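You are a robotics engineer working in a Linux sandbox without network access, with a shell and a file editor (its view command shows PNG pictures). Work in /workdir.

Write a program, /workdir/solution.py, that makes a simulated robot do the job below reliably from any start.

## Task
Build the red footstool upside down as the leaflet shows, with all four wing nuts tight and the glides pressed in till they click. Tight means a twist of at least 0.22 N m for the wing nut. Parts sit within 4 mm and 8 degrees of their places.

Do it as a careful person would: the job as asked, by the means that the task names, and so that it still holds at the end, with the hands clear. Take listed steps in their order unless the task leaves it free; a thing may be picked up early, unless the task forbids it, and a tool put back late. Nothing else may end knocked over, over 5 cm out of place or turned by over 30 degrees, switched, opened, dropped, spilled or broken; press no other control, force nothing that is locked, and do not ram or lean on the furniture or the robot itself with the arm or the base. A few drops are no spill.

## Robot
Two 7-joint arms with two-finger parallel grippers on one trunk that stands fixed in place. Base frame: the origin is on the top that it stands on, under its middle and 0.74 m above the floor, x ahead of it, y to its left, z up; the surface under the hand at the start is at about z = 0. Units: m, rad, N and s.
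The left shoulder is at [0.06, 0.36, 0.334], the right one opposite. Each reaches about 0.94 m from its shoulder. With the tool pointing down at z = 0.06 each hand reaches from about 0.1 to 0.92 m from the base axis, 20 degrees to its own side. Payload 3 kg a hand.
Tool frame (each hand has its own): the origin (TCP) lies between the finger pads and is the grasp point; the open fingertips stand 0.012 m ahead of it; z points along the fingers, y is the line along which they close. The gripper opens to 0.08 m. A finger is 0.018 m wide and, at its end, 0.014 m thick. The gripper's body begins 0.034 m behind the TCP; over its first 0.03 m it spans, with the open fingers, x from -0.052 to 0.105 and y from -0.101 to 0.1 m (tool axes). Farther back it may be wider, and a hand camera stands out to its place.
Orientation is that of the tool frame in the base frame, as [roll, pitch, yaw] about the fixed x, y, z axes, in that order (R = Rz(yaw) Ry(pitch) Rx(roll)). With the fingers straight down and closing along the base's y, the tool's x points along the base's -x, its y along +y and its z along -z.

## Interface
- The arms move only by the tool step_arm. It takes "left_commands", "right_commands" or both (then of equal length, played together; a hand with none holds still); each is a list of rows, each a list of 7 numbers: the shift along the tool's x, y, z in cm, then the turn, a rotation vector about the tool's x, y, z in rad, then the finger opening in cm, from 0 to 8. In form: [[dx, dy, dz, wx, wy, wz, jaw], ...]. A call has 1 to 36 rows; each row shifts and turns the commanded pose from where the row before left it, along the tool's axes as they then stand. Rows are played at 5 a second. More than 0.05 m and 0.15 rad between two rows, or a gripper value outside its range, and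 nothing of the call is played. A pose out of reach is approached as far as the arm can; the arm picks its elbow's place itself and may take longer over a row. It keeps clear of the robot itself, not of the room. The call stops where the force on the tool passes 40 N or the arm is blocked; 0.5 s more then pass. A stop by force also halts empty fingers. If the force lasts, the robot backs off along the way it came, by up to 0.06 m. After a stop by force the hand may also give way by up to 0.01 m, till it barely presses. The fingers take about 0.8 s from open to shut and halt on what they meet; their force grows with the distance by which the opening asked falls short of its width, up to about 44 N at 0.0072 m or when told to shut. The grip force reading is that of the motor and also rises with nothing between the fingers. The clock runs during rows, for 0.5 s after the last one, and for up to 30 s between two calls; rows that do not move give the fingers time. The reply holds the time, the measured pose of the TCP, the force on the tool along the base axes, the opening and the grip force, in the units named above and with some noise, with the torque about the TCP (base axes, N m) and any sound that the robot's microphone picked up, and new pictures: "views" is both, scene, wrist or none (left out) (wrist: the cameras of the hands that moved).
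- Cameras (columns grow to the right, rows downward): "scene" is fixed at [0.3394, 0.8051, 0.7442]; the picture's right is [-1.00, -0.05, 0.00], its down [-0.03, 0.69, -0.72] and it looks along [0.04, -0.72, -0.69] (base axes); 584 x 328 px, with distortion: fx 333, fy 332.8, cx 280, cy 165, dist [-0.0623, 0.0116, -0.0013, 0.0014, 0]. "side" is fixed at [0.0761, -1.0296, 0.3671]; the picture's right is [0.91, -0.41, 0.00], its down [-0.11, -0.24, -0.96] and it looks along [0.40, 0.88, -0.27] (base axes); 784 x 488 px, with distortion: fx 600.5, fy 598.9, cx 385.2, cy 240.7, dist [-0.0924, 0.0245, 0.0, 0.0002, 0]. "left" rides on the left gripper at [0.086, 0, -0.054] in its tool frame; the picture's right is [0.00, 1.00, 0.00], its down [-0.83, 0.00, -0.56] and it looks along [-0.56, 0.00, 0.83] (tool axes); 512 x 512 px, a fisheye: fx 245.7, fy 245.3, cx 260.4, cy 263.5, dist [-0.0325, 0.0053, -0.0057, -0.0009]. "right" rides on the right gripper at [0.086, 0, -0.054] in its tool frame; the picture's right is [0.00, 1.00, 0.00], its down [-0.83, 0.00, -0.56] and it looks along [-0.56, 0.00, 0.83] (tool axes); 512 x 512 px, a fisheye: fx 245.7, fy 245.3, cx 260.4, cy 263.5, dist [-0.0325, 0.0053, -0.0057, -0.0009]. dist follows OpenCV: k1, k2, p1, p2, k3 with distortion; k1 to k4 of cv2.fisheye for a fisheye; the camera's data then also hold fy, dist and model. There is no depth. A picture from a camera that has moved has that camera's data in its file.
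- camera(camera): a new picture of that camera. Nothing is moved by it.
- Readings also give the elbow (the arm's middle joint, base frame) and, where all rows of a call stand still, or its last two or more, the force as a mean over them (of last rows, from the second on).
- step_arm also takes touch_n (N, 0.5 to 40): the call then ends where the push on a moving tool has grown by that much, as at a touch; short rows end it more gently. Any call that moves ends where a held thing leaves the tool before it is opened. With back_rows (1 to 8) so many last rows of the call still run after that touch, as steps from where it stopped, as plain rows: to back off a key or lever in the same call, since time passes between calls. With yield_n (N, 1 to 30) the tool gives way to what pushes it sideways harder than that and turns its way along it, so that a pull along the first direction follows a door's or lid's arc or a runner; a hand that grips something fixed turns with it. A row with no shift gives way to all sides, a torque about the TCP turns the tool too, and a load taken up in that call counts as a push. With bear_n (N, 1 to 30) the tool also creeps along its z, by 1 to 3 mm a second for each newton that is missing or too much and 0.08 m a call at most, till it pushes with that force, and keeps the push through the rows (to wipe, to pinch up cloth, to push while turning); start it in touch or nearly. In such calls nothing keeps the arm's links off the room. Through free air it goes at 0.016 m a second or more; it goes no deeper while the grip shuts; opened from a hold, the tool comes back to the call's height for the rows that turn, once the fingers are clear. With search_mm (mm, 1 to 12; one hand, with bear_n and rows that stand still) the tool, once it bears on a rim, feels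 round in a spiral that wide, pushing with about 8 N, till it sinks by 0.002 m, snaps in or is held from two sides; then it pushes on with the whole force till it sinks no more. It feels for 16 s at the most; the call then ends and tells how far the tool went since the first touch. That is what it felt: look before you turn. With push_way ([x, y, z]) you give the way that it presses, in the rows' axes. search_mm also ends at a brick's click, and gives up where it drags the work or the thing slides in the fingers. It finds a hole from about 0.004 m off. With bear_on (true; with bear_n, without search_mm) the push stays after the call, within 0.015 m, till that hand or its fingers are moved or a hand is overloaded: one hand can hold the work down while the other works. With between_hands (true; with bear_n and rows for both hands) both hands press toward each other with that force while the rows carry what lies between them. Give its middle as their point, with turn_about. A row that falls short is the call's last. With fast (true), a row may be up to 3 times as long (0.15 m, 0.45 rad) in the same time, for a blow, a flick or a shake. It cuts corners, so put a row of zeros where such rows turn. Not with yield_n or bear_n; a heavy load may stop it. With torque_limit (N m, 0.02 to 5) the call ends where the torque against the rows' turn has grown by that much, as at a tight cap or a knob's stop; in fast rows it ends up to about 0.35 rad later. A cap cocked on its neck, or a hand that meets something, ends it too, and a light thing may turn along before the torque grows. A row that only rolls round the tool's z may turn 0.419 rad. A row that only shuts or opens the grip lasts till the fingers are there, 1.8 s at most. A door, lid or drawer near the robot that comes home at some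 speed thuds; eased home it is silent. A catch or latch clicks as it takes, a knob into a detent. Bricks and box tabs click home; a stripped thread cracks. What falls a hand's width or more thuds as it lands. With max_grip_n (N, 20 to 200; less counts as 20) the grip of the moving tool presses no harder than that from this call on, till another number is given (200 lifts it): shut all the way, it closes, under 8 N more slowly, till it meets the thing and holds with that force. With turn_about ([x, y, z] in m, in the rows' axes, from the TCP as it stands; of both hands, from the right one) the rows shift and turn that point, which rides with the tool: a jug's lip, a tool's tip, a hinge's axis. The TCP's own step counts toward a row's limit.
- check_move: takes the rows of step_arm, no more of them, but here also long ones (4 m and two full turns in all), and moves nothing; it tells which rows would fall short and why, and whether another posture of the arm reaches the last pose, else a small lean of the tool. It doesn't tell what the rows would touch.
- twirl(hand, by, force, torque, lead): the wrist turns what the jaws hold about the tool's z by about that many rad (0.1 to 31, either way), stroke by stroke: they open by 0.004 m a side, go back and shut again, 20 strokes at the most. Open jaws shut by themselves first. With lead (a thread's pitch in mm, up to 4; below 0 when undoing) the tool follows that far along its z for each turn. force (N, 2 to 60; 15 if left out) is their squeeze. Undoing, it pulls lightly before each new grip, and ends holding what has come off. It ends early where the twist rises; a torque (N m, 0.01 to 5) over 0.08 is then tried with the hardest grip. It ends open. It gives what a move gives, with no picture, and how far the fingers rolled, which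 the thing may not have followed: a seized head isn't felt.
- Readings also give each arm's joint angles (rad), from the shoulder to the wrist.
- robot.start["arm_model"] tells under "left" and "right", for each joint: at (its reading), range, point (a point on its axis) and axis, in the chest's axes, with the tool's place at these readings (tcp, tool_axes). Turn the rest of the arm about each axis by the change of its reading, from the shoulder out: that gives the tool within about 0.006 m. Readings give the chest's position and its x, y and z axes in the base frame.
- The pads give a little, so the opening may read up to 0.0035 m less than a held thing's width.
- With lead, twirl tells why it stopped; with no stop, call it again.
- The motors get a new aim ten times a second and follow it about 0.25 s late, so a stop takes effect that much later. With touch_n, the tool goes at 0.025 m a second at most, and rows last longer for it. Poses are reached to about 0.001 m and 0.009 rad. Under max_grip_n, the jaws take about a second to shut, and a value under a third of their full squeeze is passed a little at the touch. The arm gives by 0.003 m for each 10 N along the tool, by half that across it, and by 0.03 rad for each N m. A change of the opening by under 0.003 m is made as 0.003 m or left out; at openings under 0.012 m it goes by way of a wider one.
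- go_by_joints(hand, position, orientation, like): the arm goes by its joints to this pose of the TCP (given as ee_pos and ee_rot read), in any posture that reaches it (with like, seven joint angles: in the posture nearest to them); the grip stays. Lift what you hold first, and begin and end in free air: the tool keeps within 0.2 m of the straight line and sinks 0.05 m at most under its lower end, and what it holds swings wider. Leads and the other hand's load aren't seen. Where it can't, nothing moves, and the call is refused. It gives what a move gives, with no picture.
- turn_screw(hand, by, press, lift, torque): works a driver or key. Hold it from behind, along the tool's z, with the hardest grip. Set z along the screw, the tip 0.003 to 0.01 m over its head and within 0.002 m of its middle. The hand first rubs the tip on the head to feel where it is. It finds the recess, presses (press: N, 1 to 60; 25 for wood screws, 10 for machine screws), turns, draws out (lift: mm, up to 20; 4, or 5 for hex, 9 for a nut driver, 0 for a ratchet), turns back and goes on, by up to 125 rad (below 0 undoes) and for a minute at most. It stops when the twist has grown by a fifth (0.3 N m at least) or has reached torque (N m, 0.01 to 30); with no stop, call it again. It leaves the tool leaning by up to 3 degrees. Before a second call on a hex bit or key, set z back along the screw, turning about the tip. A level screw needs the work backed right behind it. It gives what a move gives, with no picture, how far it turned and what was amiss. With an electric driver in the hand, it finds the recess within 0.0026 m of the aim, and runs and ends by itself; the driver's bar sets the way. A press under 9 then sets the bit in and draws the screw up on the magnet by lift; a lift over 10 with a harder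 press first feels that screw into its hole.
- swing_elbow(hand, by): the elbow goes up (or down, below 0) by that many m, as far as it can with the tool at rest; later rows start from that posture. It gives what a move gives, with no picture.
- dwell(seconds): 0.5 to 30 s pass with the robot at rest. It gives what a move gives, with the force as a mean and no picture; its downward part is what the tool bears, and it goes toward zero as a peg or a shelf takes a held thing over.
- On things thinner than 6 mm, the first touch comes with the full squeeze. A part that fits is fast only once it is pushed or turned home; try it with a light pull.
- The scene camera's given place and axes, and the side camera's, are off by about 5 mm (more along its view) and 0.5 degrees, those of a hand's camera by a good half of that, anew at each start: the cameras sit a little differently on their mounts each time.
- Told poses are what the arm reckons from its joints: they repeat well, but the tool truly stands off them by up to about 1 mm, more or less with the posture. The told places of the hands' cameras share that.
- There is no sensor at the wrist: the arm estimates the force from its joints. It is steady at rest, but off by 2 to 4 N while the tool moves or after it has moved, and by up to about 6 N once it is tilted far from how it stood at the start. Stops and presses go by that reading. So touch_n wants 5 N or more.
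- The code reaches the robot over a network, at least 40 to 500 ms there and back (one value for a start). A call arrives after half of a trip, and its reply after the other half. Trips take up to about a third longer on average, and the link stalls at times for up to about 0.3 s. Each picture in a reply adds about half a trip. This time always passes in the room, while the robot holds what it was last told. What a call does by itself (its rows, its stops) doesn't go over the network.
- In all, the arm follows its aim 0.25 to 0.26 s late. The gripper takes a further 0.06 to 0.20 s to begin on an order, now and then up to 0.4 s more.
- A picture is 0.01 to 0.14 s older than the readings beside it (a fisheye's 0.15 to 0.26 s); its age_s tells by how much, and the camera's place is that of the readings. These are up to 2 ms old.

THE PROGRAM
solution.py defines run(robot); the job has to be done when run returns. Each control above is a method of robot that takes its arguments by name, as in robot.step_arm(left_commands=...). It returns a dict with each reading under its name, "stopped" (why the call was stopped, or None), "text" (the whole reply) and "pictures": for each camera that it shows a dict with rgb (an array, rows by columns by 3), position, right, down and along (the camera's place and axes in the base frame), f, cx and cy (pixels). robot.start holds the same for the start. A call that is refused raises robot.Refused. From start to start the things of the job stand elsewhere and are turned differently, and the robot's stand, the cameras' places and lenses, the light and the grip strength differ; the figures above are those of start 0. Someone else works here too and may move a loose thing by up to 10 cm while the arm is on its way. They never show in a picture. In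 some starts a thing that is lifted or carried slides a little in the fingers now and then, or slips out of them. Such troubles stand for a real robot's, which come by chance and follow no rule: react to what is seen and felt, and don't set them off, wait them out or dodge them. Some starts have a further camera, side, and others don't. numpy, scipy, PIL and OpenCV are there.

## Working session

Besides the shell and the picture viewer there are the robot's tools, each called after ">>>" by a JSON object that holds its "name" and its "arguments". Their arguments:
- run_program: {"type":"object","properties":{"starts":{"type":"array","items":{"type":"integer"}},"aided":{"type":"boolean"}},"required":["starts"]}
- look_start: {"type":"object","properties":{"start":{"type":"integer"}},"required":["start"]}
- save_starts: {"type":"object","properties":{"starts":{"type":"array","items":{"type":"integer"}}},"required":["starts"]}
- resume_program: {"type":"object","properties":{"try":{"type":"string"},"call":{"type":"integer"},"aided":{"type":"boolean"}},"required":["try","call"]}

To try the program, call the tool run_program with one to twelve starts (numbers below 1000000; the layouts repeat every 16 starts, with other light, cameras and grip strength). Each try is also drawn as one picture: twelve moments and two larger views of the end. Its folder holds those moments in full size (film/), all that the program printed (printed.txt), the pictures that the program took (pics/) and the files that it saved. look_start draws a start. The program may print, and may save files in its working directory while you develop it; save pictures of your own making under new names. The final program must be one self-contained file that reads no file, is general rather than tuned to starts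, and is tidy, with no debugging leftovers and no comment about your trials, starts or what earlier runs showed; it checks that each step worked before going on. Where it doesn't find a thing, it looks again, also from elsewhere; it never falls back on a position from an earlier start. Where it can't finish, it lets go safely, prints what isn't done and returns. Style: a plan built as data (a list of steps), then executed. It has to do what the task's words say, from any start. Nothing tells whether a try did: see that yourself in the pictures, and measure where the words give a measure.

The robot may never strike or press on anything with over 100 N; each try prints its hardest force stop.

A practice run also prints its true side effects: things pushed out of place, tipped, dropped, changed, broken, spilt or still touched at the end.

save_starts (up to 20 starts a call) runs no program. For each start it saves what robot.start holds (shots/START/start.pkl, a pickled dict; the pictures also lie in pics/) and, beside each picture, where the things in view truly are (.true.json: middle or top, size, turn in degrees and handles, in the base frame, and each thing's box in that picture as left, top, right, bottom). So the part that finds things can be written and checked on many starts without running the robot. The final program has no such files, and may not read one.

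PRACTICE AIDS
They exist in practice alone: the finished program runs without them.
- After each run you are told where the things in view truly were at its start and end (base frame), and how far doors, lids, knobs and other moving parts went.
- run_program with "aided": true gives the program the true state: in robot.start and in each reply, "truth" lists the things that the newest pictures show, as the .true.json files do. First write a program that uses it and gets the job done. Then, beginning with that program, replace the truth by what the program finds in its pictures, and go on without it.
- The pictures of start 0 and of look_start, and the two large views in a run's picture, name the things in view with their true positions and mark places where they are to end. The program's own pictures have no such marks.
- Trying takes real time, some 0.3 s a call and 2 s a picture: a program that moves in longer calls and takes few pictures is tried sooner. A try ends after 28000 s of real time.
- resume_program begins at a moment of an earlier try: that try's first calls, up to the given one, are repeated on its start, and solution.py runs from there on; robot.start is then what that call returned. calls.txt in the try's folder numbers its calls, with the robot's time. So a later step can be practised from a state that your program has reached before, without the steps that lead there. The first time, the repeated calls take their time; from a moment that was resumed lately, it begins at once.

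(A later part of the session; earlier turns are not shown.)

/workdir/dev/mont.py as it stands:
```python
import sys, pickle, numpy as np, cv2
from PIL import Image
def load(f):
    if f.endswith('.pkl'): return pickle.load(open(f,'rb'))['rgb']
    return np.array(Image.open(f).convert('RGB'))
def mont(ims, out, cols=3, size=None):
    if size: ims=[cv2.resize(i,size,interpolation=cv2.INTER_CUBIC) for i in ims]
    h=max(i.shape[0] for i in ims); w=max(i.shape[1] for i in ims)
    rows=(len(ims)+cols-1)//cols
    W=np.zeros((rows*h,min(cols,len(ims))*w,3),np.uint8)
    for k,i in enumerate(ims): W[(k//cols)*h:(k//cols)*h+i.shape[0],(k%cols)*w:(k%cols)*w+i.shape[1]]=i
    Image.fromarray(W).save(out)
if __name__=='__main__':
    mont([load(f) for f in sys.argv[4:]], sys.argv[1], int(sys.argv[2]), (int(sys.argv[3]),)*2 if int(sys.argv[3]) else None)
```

```bash
cd /workdir && cat src/70_shop.py src/75_seats.py src/80_job.py src/85_nuts.py dev/harness.py dev/t1.py dev/t6.py dev/vv.py dev/ck.py dev/lg.sh
```

```text
# ---------------------------------------------------------------- the workplace: what is known of it, and looking at it

STAND = Shape('stand', None, [rod(116, (0, 62), at(-20)), box((-70, 64), 72, (50, 125)),
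                              box(56, 56, (0, 900), at(-22, 0, 110) @ turned(Y, -0.25))], step=0.008)
UNSEEN = Shape('unseen', None, [box((-100, 860), 1700, (230, 232)), box((600, 860), 1100, (300, 302))], step=0.02)
NEXT_TABLE = Shape('next table', None, [box((-50, 800), 340, (60, 62)), box((540, 800), 270, (0, 280))], step=0.015)
SURVEY = [((0.60, 0.36, 0.36), 30, 25), ((0.45, 0.10, 0.34), -80, 20), ((0.22, 0.05, 0.36), -80, 34),
          ((0.44, 0.12, 0.34), 80, 10), ((0.35, 0.54, 0.34), 80, 30)]  # the left hand's place, yaw and pitch
PARKED = np.array([-1.0, -0.3, 0, 1.7, 0, 1.6, -0.5])


class Workplace:
    """The two arms and the things on the table."""

    def __init__(self, robot):
        self.arms, self.rng = [Arm(robot, hand) for hand in HANDS], np.random.default_rng(0)
        self.active, self.bodies, self.built = self.arms[0], [], {}
        self.fixed = [Body(STAND, np.eye(4)), Body(UNSEEN, np.eye(4))]
        self.ends, self.views = (-0.72, 0.72), []

    @property
    def top(self):
        return next(b for b in self.bodies if b.shape is TOP)

    @property
    def things(self):
        return self.bodies + self.fixed[:1]

    def loose(self, shape):
        return [b for b in self.bodies if b.shape is shape and b not in self.built.values()]

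    def other(self, arm):
        return self.arms[1 - self.arms.index(arm)]

    def room(self, arm, parked=False):
        other = copy.copy(self.other(arm))
        other.q = PARKED if parked else other.q
        return Room(arm, other, [b for b in self.bodies if b is not arm.held] + self.fixed)

    def travel(self, arm, q):
        """Brings the arm to a posture, once the other one is out of the way."""
        if np.abs(self.other(arm).q - PARKED).max() > 0.3 and q is not PARKED:
            self.travel(self.other(arm), PARKED)
        self.active = arm
        for _ in range(6):
            path = self.room(arm).path(arm.q, q, arm.solids, self.rng) if np.abs(arm.q - q).max() > 0.01 else []
            if path is None:
                break
            if all(arm.swing(station) for station in path):
                return
        raise Trouble(f'the {arm.hand} arm finds no free path')

    def visit(self, arm, T):
        """Brings the tool to a pose in free air, in the posture that suits it best."""
        found = self.room(arm, True).column(T, 0, arm.solids, None, arm.q, 0.01)
        if not found:
            raise Trouble(f'the {arm.hand} arm does not reach a place to look from')
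        self.travel(arm, found[0])

    def look(self, arm, rest=2):
        reply = arm.play([arm.aim] * rest, views='wrist')
        balls = [np.column_stack([a.chain.balls(a.chain.frames(a.q)), BALL_RADIUS])[:-3 if a is arm else None] for a in self.arms]
        balls += [BASE_BALLS + (*a.chain.shoulder[:2], 0, 0) for a in self.arms]
        other = self.other(arm)
        balls.append(np.column_stack([apply(other.T, HAND_BALLS[:, :3]), HAND_BALLS[:, 3]]))
        view = View(reply['pictures'][arm.hand], arm.lens, arm.T, arm.width, np.concatenate(balls))
        self.views = self.views[-11:] + [view]
        return view

    def sweep(self):
        """Views of the whole table, by both hands."""
        views = []
        for arm in sorted(self.arms, key=lambda a: a is not self.active):
            side = 1 if arm.hand == 'left' else -1
            for (x, y, z), yaw, pitch in SURVEY:
                self.visit(arm, hand_down((x, y * side, z), yaw * side * DEG, pitch * DEG))
                views.append(self.look(arm))
        return views

    def region(self, high=0.2):
        return (-0.07, self.ends[0], 0), (0.8, self.ends[1], high)

    def search(self, shapes, views, region=None, least=0.55):
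        discover(shapes, views, self.bodies, self.fixed[:1], region or self.region(), self.rng, least)

    def survey(self):
        """Finds the things on the table, and how the cameras sit on the hands."""
        views = self.sweep()
        for arm in self.arms:
            balance([v for v in views if v.lens is arm.lens])
        self.ends = table_ends(views)
        self.search([TOP], views, ((0, -0.6, 0.05), (0.8, 0.6, 0.085)), 0.2)
        if not self.bodies:
            raise Trouble('the top is not to be seen')
        calibrate(self.bodies, views, self.things, (6, 5, 4, 3, 2.5, 2, 1.5))
        self.search([LEAFLET], views, ((0.4, self.ends[0], 0), (WALL, self.ends[1], 0.22)), 0.3)
        self.search([s for s in STOCK if s.colour == 'wood'], views, least=0.5)
        calibrate([b for b in self.bodies if on_table(b) and b.shape is not LEAFLET], views, self.things, (2.5, 2, 1.5, 1.3))
        self.search([NUT, GLIDE], views)
        self.fixed[1:] = [Body(NEXT_TABLE, pose((0, y + 0.22 * np.sign(y), 0))) for y in self.ends]


def on_table(body):
    return abs(body.T[2, 3]) < 0.001 and body.T[2, 2] > 0.9995


# ---------------------------------------------------------------- where the parts go, in the top's frame

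@dataclass(eq=False)
class Seat:
    """A place in the stool: the part that it takes, its pose there, and from how far above it is lowered."""
    shape: Shape
    T: np.ndarray
    high: float
    turns: tuple = (0, 180)
    slide: float = 0.0
    depth: float = 0.014

    def goals(self, top):
        return [Goal(top.T @ self.T @ turned(Z, a * DEG), self.high, 0.0, self.slide, self) for a in self.turns]


def seat_pose(x, y, z, yaw=0):
    return at(x, y, z) @ turned(Z, yaw * DEG)


LEG_FOOT, RAIL_FOOT = 55.0, 68.0
LEG_SEATS = [Seat(LEG, seat_pose(i * SOCKET_X, j * SOCKET_Y, LEG_FOOT, yaw), 0.04, (0,))
             for i, j, yaw in ((-1, -1, 0), (1, -1, 90), (1, 1, 180), (-1, 1, 270))]
LONG_RAIL_SEATS = [Seat(LONG_RAIL, seat_pose(0, s * SOCKET_Y, RAIL_FOOT), 0.18, depth=0.05) for s in (-1, 1)]
NOTCHED_RAIL_SEATS = [Seat(NOTCHED_RAIL, seat_pose(s * SOCKET_X, 0, RAIL_FOOT, 90), 0.18, slide=0.033, depth=0.05) for s in (-1, 1)]
LONG_CLEAT_SEATS = [Seat(LONG_CLEAT, seat_pose(0, 0, RAIL_FOOT + 36), 0.14, depth=0.025)]
SHORT_CLEAT_SEATS = [Seat(SHORT_CLEAT, seat_pose(0, 0, RAIL_FOOT + 48, 90), 0.13, depth=0.025)]
NUT_SEATS = [Seat(NUT, seat_pose(x, y, z - 2), 0.12, (0, 180, 96, 84, 264, 276)) for x, y, z in STUDS]
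GLIDE_SEATS = [Seat(GLIDE, seat_pose(i * SOCKET_X, j * SOCKET_Y, LEG_FOOT + LEG_TOP - STEM_TOP), 0.035, tuple(range(0, 360, 30)), 0.008) for i, j in CORNERS]


# ---------------------------------------------------------------- taking parts and setting them in

TOP_PLAY = leeway((1.5, 1.5, 0.7), (0.2, 0.2, 0.4))


class Builder(Workplace):
    """Moves parts from the table into the stool."""

    def choose(self, seats):
        free = [seat for seat in seats if seat not in self.built]
        planner = Planner({arm: self.room(arm, True) for arm in self.arms}, self.active, set())
        way = planner.direct(self.loose(seats[0].shape), [goal for seat in free for goal in seat.goals(self.top)])
        if not way:
            raise Trouble(f'no {seats[0].shape.name} can be reached')
        return way

    def fit_top(self, views):
        top, before = self.top, self.top.T
        fit(top, views, self.things, TOP_PLAY)
        for body in self.built.values():
            body.T = top.T @ inv(before) @ body.T
        NOTE('top', top, before)

    def fit_held(self, arm, view, wide=1.0):
        before = arm.held.T
        fit(arm.held, [view], self.things, wide * leeway((1.5, 0.4, 1), (0.7, 1.5, 1.5), arm.T))
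        arm.in_hand = inv(arm.T) @ arm.held.T
        NOTE('held', arm.held, before, arm.T)

    def take(self, way):
        arm, body, grasp = way.arm, way.body, way.grasp
        arm.fingers(grasp.width + SPARE)
        self.travel(arm, way.over_part)
        view, before = self.look(arm), body.T
        fit(body, [view], self.things, ON_TABLE if on_table(body) else ANYHOW)
        NOTE('part', body, before)
        T = body.T @ grasp.T
        arm.glide(raised(T, 0.03))
        if arm.move(T, 0.025, 1, touch_n=10)['stopped']:
            raise Trouble('touched')
        arm.fingers(0)
        arm.held, arm.in_hand = body, inv(arm.T) @ body.T
        arm.glide(raised(arm.aim, HOVER))
        self.fit_held(arm, self.look(arm))

    def place(self, way):
        arm, body, seat = way.arm, way.body, way.goal.seat
        in_top = inv(self.top.T) @ way.goal.T
        self.travel(arm, way.over_goal)
        view = self.look(arm)
        self.fit_held(arm, view)
        self.fit_top([view])
        arm.glide(raised(self.top.T @ in_top, seat.depth + 0.01) @ inv(arm.in_hand), 0.05)
        view = self.look(arm, 1)
        self.fit_held(arm, view)
        self.fit_top([view])
        goal = self.top.T @ in_top @ inv(arm.in_hand)
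        arm.glide(raised(goal, seat.depth + 0.005), 0.02)
        arm.move(raised(goal, seat.slide or -0.003), 0.015, touch_n=8)
        self.look(arm, 1)
        SAY('depth', (arm.T[:3, 3] - goal[:3, 3]) / MM)
        arm.held = None
        arm.fingers(way.grasp.width + LET_GO)
        self.built[seat] = body
        arm.glide(raised(arm.aim, seat.high - seat.slide))
        body.T = self.top.T @ in_top
        view, before = self.look(arm), self.top.T @ in_top
        self.fit_top([view])
        fit(body, [view], self.things, leeway(1.5, 1.5))
        NOTE('seated', body, self.top.T @ in_top)
def NOTE(*a): pass
def SAY(*a): pass


# ---------------------------------------------------------------- work with an empty hand inside the stool

class Chore(NamedTuple):
    cost: float
    opening: float
    poses: list


def orbit(centre, yaw, pitch, turns, start):
    """Tool poses that take the shut fingertips clockwise round an upright axis, while the hand sways above them."""
    level, out = hand_down(centre, yaw), []
    for k in round((start - yaw) / (30 * DEG) - 0.5) - np.arange(int(12 * turns) + 1):
        way = np.array([np.cos(yaw + (k + 0.5) * 30 * DEG), np.sin(yaw + (k + 0.5) * 30 * DEG), 0]) @ level[:3, :3]
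        aside = np.sign(way) * (0.009, 0.014, 0) + 0.0098 * way
        out.append(level @ pose(aside, np.cross(Z, aside) / 0.16) @ turned(Y, pitch) @ pose(-0.012 * Z))
    return out


class Fitter(Builder):

    def prepare(self, chores, body, high, margin=0.005):
        """Picks the cheapest chore that a hand has room for, and brings that hand above its first pose."""
        rooms, best = {arm: self.room(arm, True) for arm in self.arms}, None
        for chore in sorted(chores, key=lambda c: c.cost):
            if best and chore.cost + 0.3 > best[0]:
                break
            solids = hand_solids(chore.opening)
            if any(rooms[self.active].around_tool(T, solids, body) < margin for T in chore.poses[::-1]):
                continue
            for arm, room in rooms.items():
                found = room.column(chore.poses[0], high, solids, body, arm.q, 0.003)
                if found:
                    way, miss = arm.chain.follow(found[0], [raised(chore.poses[0], high / 2)] + chore.poses)
                    cost = chore.cost + found[1] + 0.4 * (arm is not self.active)
                    if miss < 0.001 and arm.chain.slack(way).min() > 0.04 and room.around_arm(way, solids).min() > 0.002 \
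                            and (not best or cost < best[0]):
                        best = cost, arm, chore, found[0]
        if not best:
            raise Trouble(f'no hand has room at the {body.shape.name}')
        _, arm, chore, q = best
        arm.fingers(chore.opening)
        self.travel(arm, q)
        return arm, chore

    def see_nut(self, arm, seat):
        nut, view = self.built[seat], self.look(arm)
        self.fit_top([view])
        others, before = [b for b in self.things if b is not nut], nut.T
        T = raised(self.top.T @ seat.T, nut.T[2, 3] - (self.top.T @ seat.T)[2, 3])
        best = max((fit(Body(NUT, T @ turned(Z, a * DEG)), [view], others, leeway((0.5, 0.5, 2), (0.5, 0.5, 8)))
                    for a in range(0, 180, 20)), key=lambda b: b.score)
        nut.T, nut.score = best.T, best.score
        NOTE('nut', nut, before)

    def strokes(self, nut):
        out = []
        for lag, pitch, half, sweep in itertools.product(range(0, 56, 6), (0, 12, 24, -15), (0, 180), (12, 24, 36, 48)):
            yaws = yaw_of(nut.T) + (half - lag - np.arange(0, sweep + 1, 12)) * DEG
            poses = [hand_down(nut.T[:3, 3] + Z * (0.018 + abs(pitch) * 1e-4), yaw, pitch * DEG) for yaw in yaws]
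            out.append(Chore(lag / 100 + abs(pitch) / 60 - sweep / 30, 0.038, poses))
        return out


# ======== dev harness
import pickle, time, io, traceback
np.set_printoptions(precision=2, suppress=True, linewidth=200)
LOGF = open('log.txt', 'w', buffering=1)
def SAY(*a): print(*a, file=LOGF)
def NOTE(what, body, before, axes=None):
    s = strayed(body, before); R = (before if axes is None else axes)[:3, :3]
    SAY(f'  {what} {body.shape.name} score {body.score:.2f} at', body.T[:3, 3] / MM, f'yaw {yaw_of(body.T) / DEG:.1f} tilt {np.arccos(body.T[2, 2].clip(-1, 1)) / DEG:.1f} moved', s[:3] @ R / MM, s[3:] @ R / DEG)
class Spy:
    def __init__(s, robot, calls=0): s.r, s.start, s.Refused, s.calls, s.last = robot, robot.start, robot.Refused, calls, robot.start
    def __getattr__(s, name):
        def call(**k):
            s.calls += 1
            hand = k.get('hand') or ('left' if 'left_commands' in k else 'right')
            opts = {a: (len(b) if a.endswith('commands') else b) for a, b in k.items() if a not in ('position', 'orientation', 'like', 'hand') and b != 'none'}
            try: r = getattr(s.r, name)(**k)
            except s.r.Refused as e:
                SAY(f'#{s.calls} {name} REFUSED', e, np.array(s.last[hand + '_joint angles']), np.array(k.get('like', 0))); raise
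            if hand + '_ee_pos' in r:
                s.last = r
                if 'like' in k and np.abs(np.array(r[hand + '_joint angles']) - k['like'])[[1, 3, 5]].max() > 0.08: SAY('  OTHER POSTURE', np.array(r[hand + '_joint angles']), np.array(k['like']))
                extra = [l for l in r['text'].split('\n') if l and not l.startswith(('time', 'left_', 'right_', 'chest', 'left joints allow', 'right joints allow', 'stopped'))]
                SAY(f'#{s.calls} t{r["time"]:.1f} {hand[0]} {name[:7]}', ' '.join(f'{a[:5]}={b}' for a, b in opts.items()), 'p', np.array(r[hand + '_ee_pos']) / MM, 'F', np.array(r[hand + '_contact_force']).round(1), 'M', np.array(r[hand + '_ft_torque']),
                    f'w{r[hand + "_gripper_width"] / MM:.1f} g{r[hand + "_grip_force"]}', (r['stopped'] or '').split('; the commanded')[0].replace('the force on the tool changed by as much as was asked', 'TOUCH'), ' | '.join(extra)[:400])
            return r
        return call
SHAPES = {k: v for k, v in globals().items() if isinstance(v, Shape)}
SHAPES.update({f'{k}{i}': s for k, v in list(globals().items()) if k.endswith('_SEATS') for i, s in enumerate(v)})
def save(shop, name, extra=None):
    ids = {id(v): k for k, v in SHAPES.items()}; spy = shop.arms[0].robot
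    class P(pickle.Pickler):
        def persistent_id(s, o):
            if o is spy: return 'robot'
            if isinstance(o, type) and o.__module__ == Body.__module__: return 'class ' + o.__name__
            return ids.get(id(o))
    with open(f'{name}.pkl', 'wb') as f: P(f).dump((spy.calls, shop, extra))
    SAY(f'== saved {name} at call {spy.calls}, cpu {time.process_time():.0f}')
def restore(robot, path):
    spy = Spy(robot)
    class U(pickle.Unpickler):
        def persistent_load(s, k): return spy if k == 'robot' else globals()[k[6:]] if k.startswith('class ') else SHAPES[k]
    spy.calls, shop, extra = U(open(path, 'rb')).load()
    for arm in shop.arms:
        if arm.hand + '_ee_pos' in robot.start: arm.note(robot.start)
        vars(arm).setdefault('aim', arm.T); vars(arm).setdefault('refused', [])
    return shop, extra
_look = Workplace.look
def look_and_keep(self, arm, *a, **k):
    view = _look(self, arm, *a, **k); view.call = arm.robot.calls
    tones, view.tones = view.tones, None
    keep = copy.copy(view); keep.lens = copy.deepcopy(view.lens); view.tones = tones
    pickle.dump(({k: v for k, v in vars(keep).items() if k not in ('lens', 'hand')}, keep.lens.shift, keep.lens.gains, arm.width, arm.hand, [(b.shape.name, b.T, b is arm.held, b in self.built.values()) for b in self.bodies]), open(f'v{view.call}.pkl', 'wb'))
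    return view
Workplace.look = look_and_keep

def run(robot):
    try:
        shop = Builder(Spy(robot))
        shop.survey(); save(shop, 'survey')
        for name, seats in (('leg', LEG_SEATS), ('long', LONG_RAIL_SEATS), ('notched', NOTCHED_RAIL_SEATS), ('lcleat', LONG_CLEAT_SEATS), ('scleat', SHORT_CLEAT_SEATS)):
            for k in range(len(seats)):
                way = shop.choose(seats)
                shop.take(way)
                shop.place(way); save(shop, f'{name}{k}')
        arm = shop.active
        for yaw, pitch, back, z in ((0, 0, 0.04, 0.26), (90, 10, 0.03, 0.27), (-80, 10, 0.03, 0.27), (40, 30, 0.0, 0.27), (-40, 30, 0.0, 0.27)):
            T = hand_down(shop.top.T[:3, 3] + Z * z, yaw * DEG, pitch * DEG) @ pose((-back, 0, 0))
            shop.visit(arm, T); shop.look(arm, 3)
        save(shop, 'looked')
    except Exception:
        SAY(traceback.format_exc())

def run(robot):
    try:
        shop, _ = restore(robot, '/workdir/runs/020_start14/twisted.pkl'); shop.__class__ = Fitter
        nut = min(shop.loose(NUT), key=lambda b: -b.T[2, 3]); seat = NUT_SEATS[0]; shop.built[seat] = nut
        arm = shop.arms[1]; arm.glide(raised(arm.aim, 0.09))
        for n in range(2):
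            t = time.process_time()
            way = shop.choose(GLIDE_SEATS); arm = way.arm; SAY('cpu', time.process_time() - t, way.grasp.T[:3])
            shop.take(way)
            seat = way.goal.seat; leg = min((b for b in shop.bodies if b.shape is LEG), key=lambda b: norm(b.T[:2, 3] - way.goal.T[:2, 3]))
            in_leg = at(z=LEG_TOP - STEM_TOP) @ turned(Z, yaw_of(way.goal.T) - yaw_of(leg.T))
            shop.travel(arm, way.over_goal)
            for h in (0.035, 0.018):
                arm.glide(raised(leg.T @ in_leg, h) @ inv(arm.in_hand), 0.04)
                view = shop.look(arm); shop.fit_held(arm, view); before = leg.T
                fit(leg, [view], shop.things, leeway((1.5, 1.5, 0.7), (0.7, 0.7, 1))); NOTE('leg', leg, before)
            goal = leg.T @ in_leg @ inv(arm.in_hand)
            arm.glide(raised(goal, 0.016), 0.02); shop.look(arm)
            for force in (6, 12, 20, 30):
                r = arm.move(raised(goal, -0.012), 0.005, touch_n=force); arm.play([arm.aim] * 2)
                SAY('depth', (arm.T[:3, 3] - goal[:3, 3]) / MM)
                if 'click' in r['text']: break
            shop.look(arm)
            arm.held = None; arm.fingers(0.034); shop.built[seat] = way.body; arm.glide(raised(arm.aim, 0.03)); shop.look(arm)
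            arm.fingers(0); top = apply(leg.T, Z * (LEG_TOP + GLIDE_TOP - STEM_TOP) * MM)
            T = hand_down(top + Z * 0.012, np.arctan2(-arm.aim[1, 0], -arm.aim[0, 0]))
            arm.glide(raised(T, 0.015))
            for force in (8, 25):
                r = arm.move(raised(T, -0.015), 0.006, touch_n=force); arm.play([arm.aim] * 2); SAY('press', (arm.T[:3, 3] - T[:3, 3]) / MM)
            arm.glide(raised(T, 0.04)); shop.look(arm)
    except Exception:
        SAY(traceback.format_exc())
import sys; sys.path.insert(0,'/workdir/dev')
from dv import *
BY={s.name:s for s in vars(lib).values() if isinstance(s,Shape)}
def loadv(run,call,lenses=None):
    import glob
    d,shift,gains,width,hand,bodies=pickle.load(open(glob.glob(f'/workdir/runs/{run}*/v{call}.pkl')[0],'rb'))
    v=View.__new__(View); vars(v).update(d); v.lens=Lens(shift,gains) if lenses is None else lenses.setdefault(hand,Lens(shift,gains))
    v.hand=Solids(p for p in hand_solids(width).pieces if p[0][0,3]<0.03).moved(v.tool); v.develop(); v.side=hand; v.width=width
    bs=[Body(BY[n],T) for n,T,h,b in bodies]
    for b,(n,T,h,bu) in zip(bs,bodies): b.held,b.built=h,bu
    return v,bs
if __name__=='__main__':
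    # vv.py run zoom overlay(0/1) calls...   (call or call:x:y:size crop)
    run,zoom,ov=sys.argv[1],float(sys.argv[2]),int(sys.argv[3]); ims=[]
    for c in sys.argv[4:]:
        c=c.split(':'); v,bs=loadv(run,c[0]); z=zoom if len(c)==1 else zoom*512/int(c[3])
        im=draw(v,bs if ov else [],zoom=z)
        if len(c)>1: x,y,s=(int(float(k)*z) for k in c[1:]); im=im[max(0,y-s//2):y+s//2,max(0,x-s//2):x+s//2]
        cv2.putText(im,c[0],(3,14),0,0.5,(255,255,0)); ims.append(im)
    mont(ims,'/workdir/pics/tmp.png',min(len(ims),3 if len(ims)!=4 else 2))
import sys; sys.path.insert(0,'/workdir/dev')
from dv import *
import glob
SHAPES = {k: v for k, v in vars(lib).items() if isinstance(v, Shape)}
SHAPES.update({f'{k}{i}': s for k, v in list(vars(lib).items()) if k.endswith('_SEATS') for i, s in enumerate(v)})
def ck(run,name):
    class U(pickle.Unpickler):
        def persistent_load(s, k): return None if k == 'robot' else vars(lib)[k[6:]] if k.startswith('class ') else SHAPES[k]
    calls,shop,extra=U(open(glob.glob(f'/workdir/runs/{run}*/{name}.pkl')[0],'rb')).load()
    for a in shop.arms: vars(a).setdefault('aim', a.T); vars(a).setdefault('refused', [])
    return shop
#!/bin/bash
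# compact log: lg.sh RUN
cut -c1-200 /workdir/runs/$1*/log.txt | sed -E 's/step_ar (right|left)=//; s/ +/ /g; s/\[ /[/g; s/stopped in row ([0-9]+) \((right|left) hand\):/row\1/; s/views=wrist/V/'
```

```bash
cd /workdir && dev/lg.sh 025 | head -90; ls runs/025_start14 | head -40; cat dev/dv.py
```

```text
#295 t524.0 r 5 p [371.3 62. 257.8] F [-0.9 -0.6 -2.5] M [0.07 0.1 -0.09] w39.8 g0.0 
cpu 1.564413283 [[0.5 0.87 -0. 0. ]
 [0.87 -0.5 -0. 0. ]
 [-0. 0. -1. 0.02]]
#296 t526.5 l step_ar left_=1 p [311.8 752.2 614.5] F [-0.4 1.4 -0.4] M [-0.1 -0.08 -0.08] w40.0 g0.0 
#297 t529.5 r go_by_j p [577.7 -205.9 459. ] F [-0.1 0. 0.1] M [0.02 0.2 -0.11] w39.8 g0.1 
#298 t532.8 r go_by_j p [311.4 -751.7 614.9] F [-0.4 0.3 0. ] M [-0.07 0.12 -0.18] w39.8 g0.0 
#299 t536.4 l go_by_j p [358.2 732. 359.1] F [-3.6 4.9 -1.3] M [0.26 0.17 0.31] w40.0 g0.0 
#300 t538.7 l go_by_j p [382.9 432.5 89. ] F [-0.3 2.1 0.3] M [-0.1 0.08 -0.12] w40.0 g0.1 
#301 t539.7 l step_ar left_=2 V p [383. 432.9 88.9] F [-0.3 2.2 0.3] M [-0.12 0.09 -0.11] w40.0 g0.1 
 part glide score 0.75 at [382.97 432.41 -0. ] yaw -0.2 tilt 0.0 moved [-0.05 -0.2 -0. ] [0. 0. 0.]
#302 t540.8 l step_ar left_=2 p [382.6 431.9 53.7] F [-0.7 1.9 0.6] M [-0.03 -0.08 -0.08] w40.0 g0.1 
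#303 t542.8 l step_ar left_=7 touch=10 p [383.2 432.1 24.2] F [1. 2.6 1.9] M [-0.19 0.12 0. ] w40.0 g0.0 
#304 t544.0 l step_ar left_=1 p [383.2 432.1 24.2] F [1. 2.7 1.9] M [-0.18 0.13 -0.02] w22.3 g36.3 
#305 t545.4 l step_ar left_=4 p [382.3 432.6 88.7] F [-1.6 1.2 -1. ] M [0.01 -0.16 -0.24] w22.3 g36.4 
#306 t546.4 l step_ar left_=2 V p [382.5 432.6 88.5] F [-1.6 1.3 -0.8] M [-0.01 -0.17 -0.23] w22.3 g36.2 
 held glide score 0.03 at [382.27 432.9 64.3 ] yaw -0.2 tilt 0.0 moved [-0.01 0. -0. ] [0. -0. 0.]
#307 t550.0 l go_by_j p [573.6 509.2 312.5] F [-0.9 4. 0.1] M [-0.08 0.06 -0.03] w22.3 g36.5 
#308 go_by_joints REFUSED it found no way there; nothing moved [-1.31 0.61 1.52 2.06 -1.32 1.79 -1.68] [-0.03 -0.63 0.49 2.13 -0.02 1.55 -2.77]
#309 t553.4 l go_by_j p [445.9 50.1 357.6] F [-0.7 3.9 0. ] M [-0.27 0.01 -0.17] w22.3 g36.3 
#310 t555.6 l go_by_j p [298.4 -106.5 279.7] F [1.1 2.4 0.5] M [-0.09 0.24 -0.05] w22.3 g36.0 
#311 t556.5 l step_ar left_=1 p [297.6 -106.5 278.5] F [1.1 1.8 0.9] M [-0.08 0.23 -0.09] w22.3 g36.3 
#312 t557.5 l step_ar left_=2 V p [297.6 -106.5 278.6] F [1.2 1.9 0.9] M [-0.08 0.25 -0.1 ] w22.3 g36.1 
 held glide score 0.01 at [297.98 -106.34 254.41] yaw -89.5 tilt 0.3 moved [-0.01 -0. -0.01] [0. -0. -0.]
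 leg leg score 0.80 at [299.02 -106.28 54.83] yaw 0.7 tilt 0.1 moved [0.3 0.34 0.11] [-0.07 -0.02 0.03]
#313 t558.7 l step_ar left_=3 p [297.7 -106.5 262.3] F [-0.3 1.6 1.3] M [-0.07 -0.05 -0.02] w22.3 g36.7 
#314 t559.7 l step_ar left_=2 V p [297.8 -106.5 262.5] F [-0.3 1.6 1.3] M [-0.03 -0.04 -0.03] w22.3 g35.7 
 held glide score 0.02 at [298.14 -106.31 238.35] yaw -89.5 tilt 0.3 moved [-0.05 -0. -0.04] [0. -0. -0.]
 leg leg score 0.79 at [299.21 -106.53 54.97] yaw 0.7 tilt 0.2 moved [0.07 -0.19 0.14] [-0.04 -0.07 -0.01]
#315 t560.7 l step_ar left_=1 p [298. -106.4 259.9] F [-0.5 1.4 1.7] M [-0.08 -0.04 0.07] w22.3 g35.8 
#316 t561.7 l step_ar left_=2 V p [298. -106.4 260.1] F [-0.4 1.4 1.6] M [-0.09 -0.03 0.07] w22.3 g36.1 
#317 t565.8 l step_ar left_=29 touch=6 p [298.8 -107.4 247.6] F [0.2 2.2 1.4] M [-0.08 -0.1 0.05] w22.3 g35.5 row17 TOUCH 
#318 t566.8 l step_ar left_=2 p [298.5 -106.1 247.6] F [0. 1.4 1.1] M [-0.08 -0.06 -0.02] w22.3 g35.6 
depth [0.12 0.45 3.48]
#319 t568.7 l step_ar left_=16 touch=12 p [298.7 -106.9 247.7] F [0.1 2.4 0.8] M [-0.13 -0.02 -0.12] w22.3 g36.0 row6 TOUCH 
#320 t569.8 l step_ar left_=2 p [298.7 -106.9 247.7] F [0.1 2.2 0.1] M [-0.14 -0.03 -0.13] w22.3 g36.1 
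depth [0.32 -0.35 3.58]
#321 t572.6 l step_ar left_=16 touch=20 p [299. -107. 246.3] F [-0.1 2.8 0.3] M [-0.24 -0.01 -0.13] w22.3 g35.7 row11 TOUCH heard: snap
#322 t573.7 l step_ar left_=2 p [298.2 -106.8 246.4] F [-0.5 1.2 0.1] M [-0.16 -0.13 -0.1 ] w22.3 g36.1 
depth [-0.18 -0.25 2.28]
#323 t577.3 l step_ar left_=15 touch=30 p [298.9 -107. 245.5] F [-0.1 1.8 0.9] M [-0.21 0.03 -0.04] w22.3 g36.3 row15 TOUCH 
#324 t578.3 l step_ar left_=2 p [298.4 -106.8 245.5] F [0.2 2.1 -0.2] M [-0.39 0.04 -0.02] w22.3 g36.1 
depth [0.02 -0.25 1.38]
#325 t579.3 l step_ar left_=2 V p [298.4 -106.7 245.5] F [0.2 2.1 -0.4] M [-0.37 0.05 -0.03] w22.3 g35.7 
#326 t580.4 l step_ar left_=1 p [298.4 -106.7 245.5] F [-0.1 2.6 -0.1] M [-0.27 -0.02 0. ] w34.3 g0.0 
#327 t581.4 l step_ar left_=2 p [298.4 -106.6 275. ] F [0.1 1.9 -1.4] M [-0.08 -0.04 -0.11] w34.3 g0.0 
#328 t582.4 l step_ar left_=2 V p [298.3 -106.7 274.8] F [0.2 2. -1.4] M [-0.09 -0.03 -0.13] w34.3 g0.1 
#329 t583.7 l step_ar left_=1 p [298.3 -106.7 274.7] F [0.2 1.9 -1.4] M [-0.09 -0.03 -0.12] w0.0 g26.6 
#330 t584.5 l step_ar left_=1 p [298.1 -106.8 268.8] F [0.1 2.7 1.4] M [-0.22 0.03 0. ] w0.0 g26.2 
#331 t588.0 l step_ar left_=26 touch=8 p [298.4 -106.5 256.6] F [-1.2 2.1 1.6] M [-0.14 -0.1 0. ] w0.0 g26.7 row14 TOUCH 
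#332 t589.0 l step_ar left_=2 p [298.4 -106.5 256.6] F [-1.2 2.1 1.2] M [-0.16 -0.1 0. ] w0.0 g26.0 
press [-0.23 -0.22 2.63]
#333 t591.8 l step_ar left_=15 touch=25 p [298.8 -107. 256.6] F [-0.2 0.9 1. ] M [-0.02 0. -0.05] w0.0 g26.2 row11 TOUCH 
#334 t592.8 l step_ar left_=2 p [298.3 -106. 256.9] F [0.4 0.7 1.2] M [0.1 0.02 -0.1 ] w0.0 g26.6 
press [-0.33 0.28 2.93]
#335 t593.8 l step_ar left_=2 p [298.2 -106.1 293.6] F [-0.9 1.7 -1.1] M [-0.13 -0.13 -0.14] w0.0 g26.0 
#336 t594.8 l step_ar left_=2 V p [298.2 -106.1 293.7] F [-0.7 1.7 -1.1] M [-0.14 -0.11 -0.16] w0.0 g25.6 
cpu 1.6185897220000003 [[-0.84 0.5 0.22 0. ]
 [0.48 0.87 -0.13 0. ]
 [-0.26 0. -0.97 0.02]]
#337 t597.3 r 1 p [311.9 -751.7 614.5] F [-2.1 0.9 0.2] M [-0.19 0. -0.14] w39.8 g0.1 
#338 t599.2 l go_by_j p [545.8 142. 487. ] F [-0.9 1. -0.3] M [-0.09 -0.21 -0.12] w0.0 g26.0 
#339 t602.7 l go_by_j p [312.3 751.7 614.5] F [0.3 2. -0.8] M [-0.1 0.02 -0.08] w0.0 g25.7 
#340 t607.1 r go_by_j p [565.4 -45. 498.9] F [-2.8 0.7 -0.9] M [-0.15 -0.08 -0.27] w39.8 g0.0 
#341 t609.5 r go_by_j p [154.3 161.7 259.2] F [-2.3 1.8 -1.5] M [-0.15 0.06 -0.17] w39.8 g0.1 
#342 t611.1 r go_by_j p [163.1 206.5 88.9] F [-0.7 1.4 1.4] M [-0.16 0.12 -0.08] w39.8 g0.1 
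#343 t612.1 r 2 V p [163.1 206.4 89.2] F [-0.8 1.4 1.3] M [-0.16 0.11 -0.09] w39.8 g0.0 
 part glide score 0.00 at [162.6 206.76 -0. ] yaw 125.0 tilt 0.0 moved [0. 0. 0.] [0. 0. 0.]
#344 t613.1 r 2 p [162.3 206.6 54.2] F [-0.5 0. -0.3] M [-0.03 0.2 -0.12] w39.8 g0.1 
#345 t615.1 r 7 touch=10 p [162.7 206.3 24.2] F [-1.4 2. 1. ] M [-0.31 0.14 -0.05] w39.8 g0.0 
#346 t616.4 r 1 p [162.6 206.3 24.2] F [-1.6 2. 0.9] M [-0.21 0.11 -0.11] w0.0 g27.8 
#347 t617.8 r 4 p [162.3 206.3 89. ] F [-1.6 0.4 -2.3] M [0. 0.16 -0.16] w0.0 g27.7 
#348 t618.8 r 2 V p [162.3 206.5 89. ] F [-1.7 0.4 -2.4] M [-0.01 0.15 -0.17] w0.0 g27.5 
 held glide score 0.00 at [162.3 207.01 64.8 ] yaw 125.4 tilt 0.1 moved [0. 0. 0.] [0. -0. 0.]
#349 t621.1 r go_by_j p [311.6 131. 433.4] F [-2.5 2.1 -2.6] M [-0.22 0.1 -0.14] w0.0 g27.7 
#350 t623.8 r go_by_j p [448.4 -106. 279.3] F [-1.5 2.4 -1. ] M [-0.15 0.29 -0.03] w0.0 g27.8 
#351 t624.6 r 1 p [450.3 -105.8 279.5] F [-2.3 2.7 -0.9] M [-0.15 0.18 -0.01] w0.0 g27.9 
#352 t625.6 r 2 V p [450.2 -105.8 279.4] F [-2.5 2.7 -0.9] M [-0.15 0.17 -0.01] w0.0 g28.1 
 held glide score 0.00 at [449.76 -105.55 255.2 ] yaw -179.3 tilt 0.2 moved [0. 0. 0.] [0. 0. 0.]
 leg leg score 0.74 at [449.18 -105.83 55.45] yaw 90.8 tilt 0.3 moved [-0.68 0.79 0.38] [-0.39 -0.11 0.04]
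#353 t626.9 r 3 p [448.4 -106.3 262.9] F [-0.1 2.2 1.5] M [-0.28 0.35 -0.05] w0.0 g28.3 
#354 t627.9 r 2 V p [448.5 -106.2 263.1] F [-0.2 2. 1.5] M [-0.26 0.34 -0.05] w0.0 g28.2 
 held glide score 0.00 at [448.22 -105.91 238.89] yaw -179.4 tilt 0.2 moved [0. 0. 0.] [-0. -0. 0.]
 leg leg score 0.73 at [449.07 -105.84 55.58] yaw 90.6 tilt 0.3 moved [-0.15 0.14 0.13] [-0.02 -0.09 -0.19]
#355 t628.8 r 1 p [448.4 -106.4 261. ] F [0.5 2.1 1.1] M [-0.21 0.31 0. ] w0.0 g28.4 
#356 t629.8 r 2 V p [448.4 -106.4 261.2] F [0.5 2. 1.2] M [-0.21 0.32 0. ] w0.0 g28.0 
#357 t634.0 r 28 touch=6 p [449.4 -106.9 246.9] F [-1.5 -0.8 0. ] M [0.06 0.11 -0.04] w0.0 g27.9 row18 TOUCH 
#358 t635.1 r 2 p [449.4 -106.9 246.9] F [-1.6 -0.6 -0.3] M [0.07 0.12 -0.05] w0.0 g28.0 
depth [0.87 -0.75 2.11]
#359 t637.1 r 15 touch=12 p [449.6 -106.8 246.8] F [-1.4 -0.2 -0.8] M [0.07 0.18 -0.15] w0.0 g27.4 row7 TOUCH 
calls.txt
film
film.png
log.txt
pics
printed.txt
solution.py
v301.pkl
v306.pkl
v312.pkl
v314.pkl
v316.pkl
v325.pkl
v328.pkl
v336.pkl
v343.pkl
v348.pkl
v352.pkl
v354.pkl
v356.pkl
v365.pkl
v368.pkl
v377.pkl
import sys, pickle, json, time, types, numpy as np, cv2
sys.path.insert(0, '/workdir/dev')
from lib import *
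import lib
from mont import mont
np.set_printoptions(precision=3, suppress=True, linewidth=200)
SH = {'padded footstool top': TOP, 'turned leg': LEG, 'long rail': LONG_RAIL, 'notched rail': NOTCHED_RAIL, 'long cleat': LONG_CLEAT, 'short cleat': SHORT_CLEAT, 'wing nut': NUT, 'floor glide': GLIDE}
def truth(n): return json.load(open(f'/workdir/shots/{n % 16}/pics/000_scene.true.json'))['things']
BASES = np.concatenate([BASE_BALLS + (0.06, s * 0.36, 0, 0) for s in (1, -1)])
def survey(n):
    lenses = {h: Lens() for h in HANDS}
    views = [View(p, lenses[h], T, 0.08, BASES) for h, T, p in pickle.load(open(f'/workdir/data/survey{n}.pkl', 'rb'))]
    balance(views[:5]); balance(views[5:])
    return views, lenses
def draw(view, bodies, around=None, size=60, zoom=8, others=None):
    if around is None: x0, y0, w = 0, 0, 512
    else:
        c = view.project(np.array(around)); x0, y0, w = int(c[0] - size), int(c[1] - size), 2 * size
    M = np.array([[zoom, 0, -x0 * zoom + (zoom - 1) / 2], [0, zoom, -y0 * zoom + (zoom - 1) / 2]], float)
    im = cv2.warpAffine(view.rgb, M, (int(w * zoom), int(w * zoom)), flags=cv2.INTER_CUBIC)
    for b in bodies:
        t = Trace(b, view, bodies if others is None else others, 3)
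        for p, rim in zip(t.pixels @ M[:, :2].T + M[:, 2], t.rim):
            cv2.circle(im, (int(p[0] * 16), int(p[1] * 16)), int(16 * (1.4 if zoom > 3 else 0.7)), (0, 255, 255) if rim else (0, 255, 0), -1, cv2.LINE_AA, 4)
    return im
```

```bash
cd /workdir && python3 dev/vv.py 025 1 1 301 306 316 328 343 348 && cp pics/tmp.png pics/g1.png && python3 dev/vv.py 025 1 1 301:260:300:160 306:260:250:160 316:260:250:160 325:260:250:160 328:260:260:160 336:260:260:160; ls runs/025_start14/pics | head -30
```

```text
341_right.json
341_right.png
348_left.json
348_left.png
353_left.json
353_left.png
360_left.json
360_left.png
362_left.json
362_left.png
364_left.json
364_left.png
373_left.json
373_left.png
377_left.json
377_left.png
385_left.json
385_left.png
393_right.json
393_right.png
398_right.json
398_right.png
402_right.json
402_right.png
404_right.json
404_right.png
406_right.json
406_right.png
416_right.json
416_right.png
```

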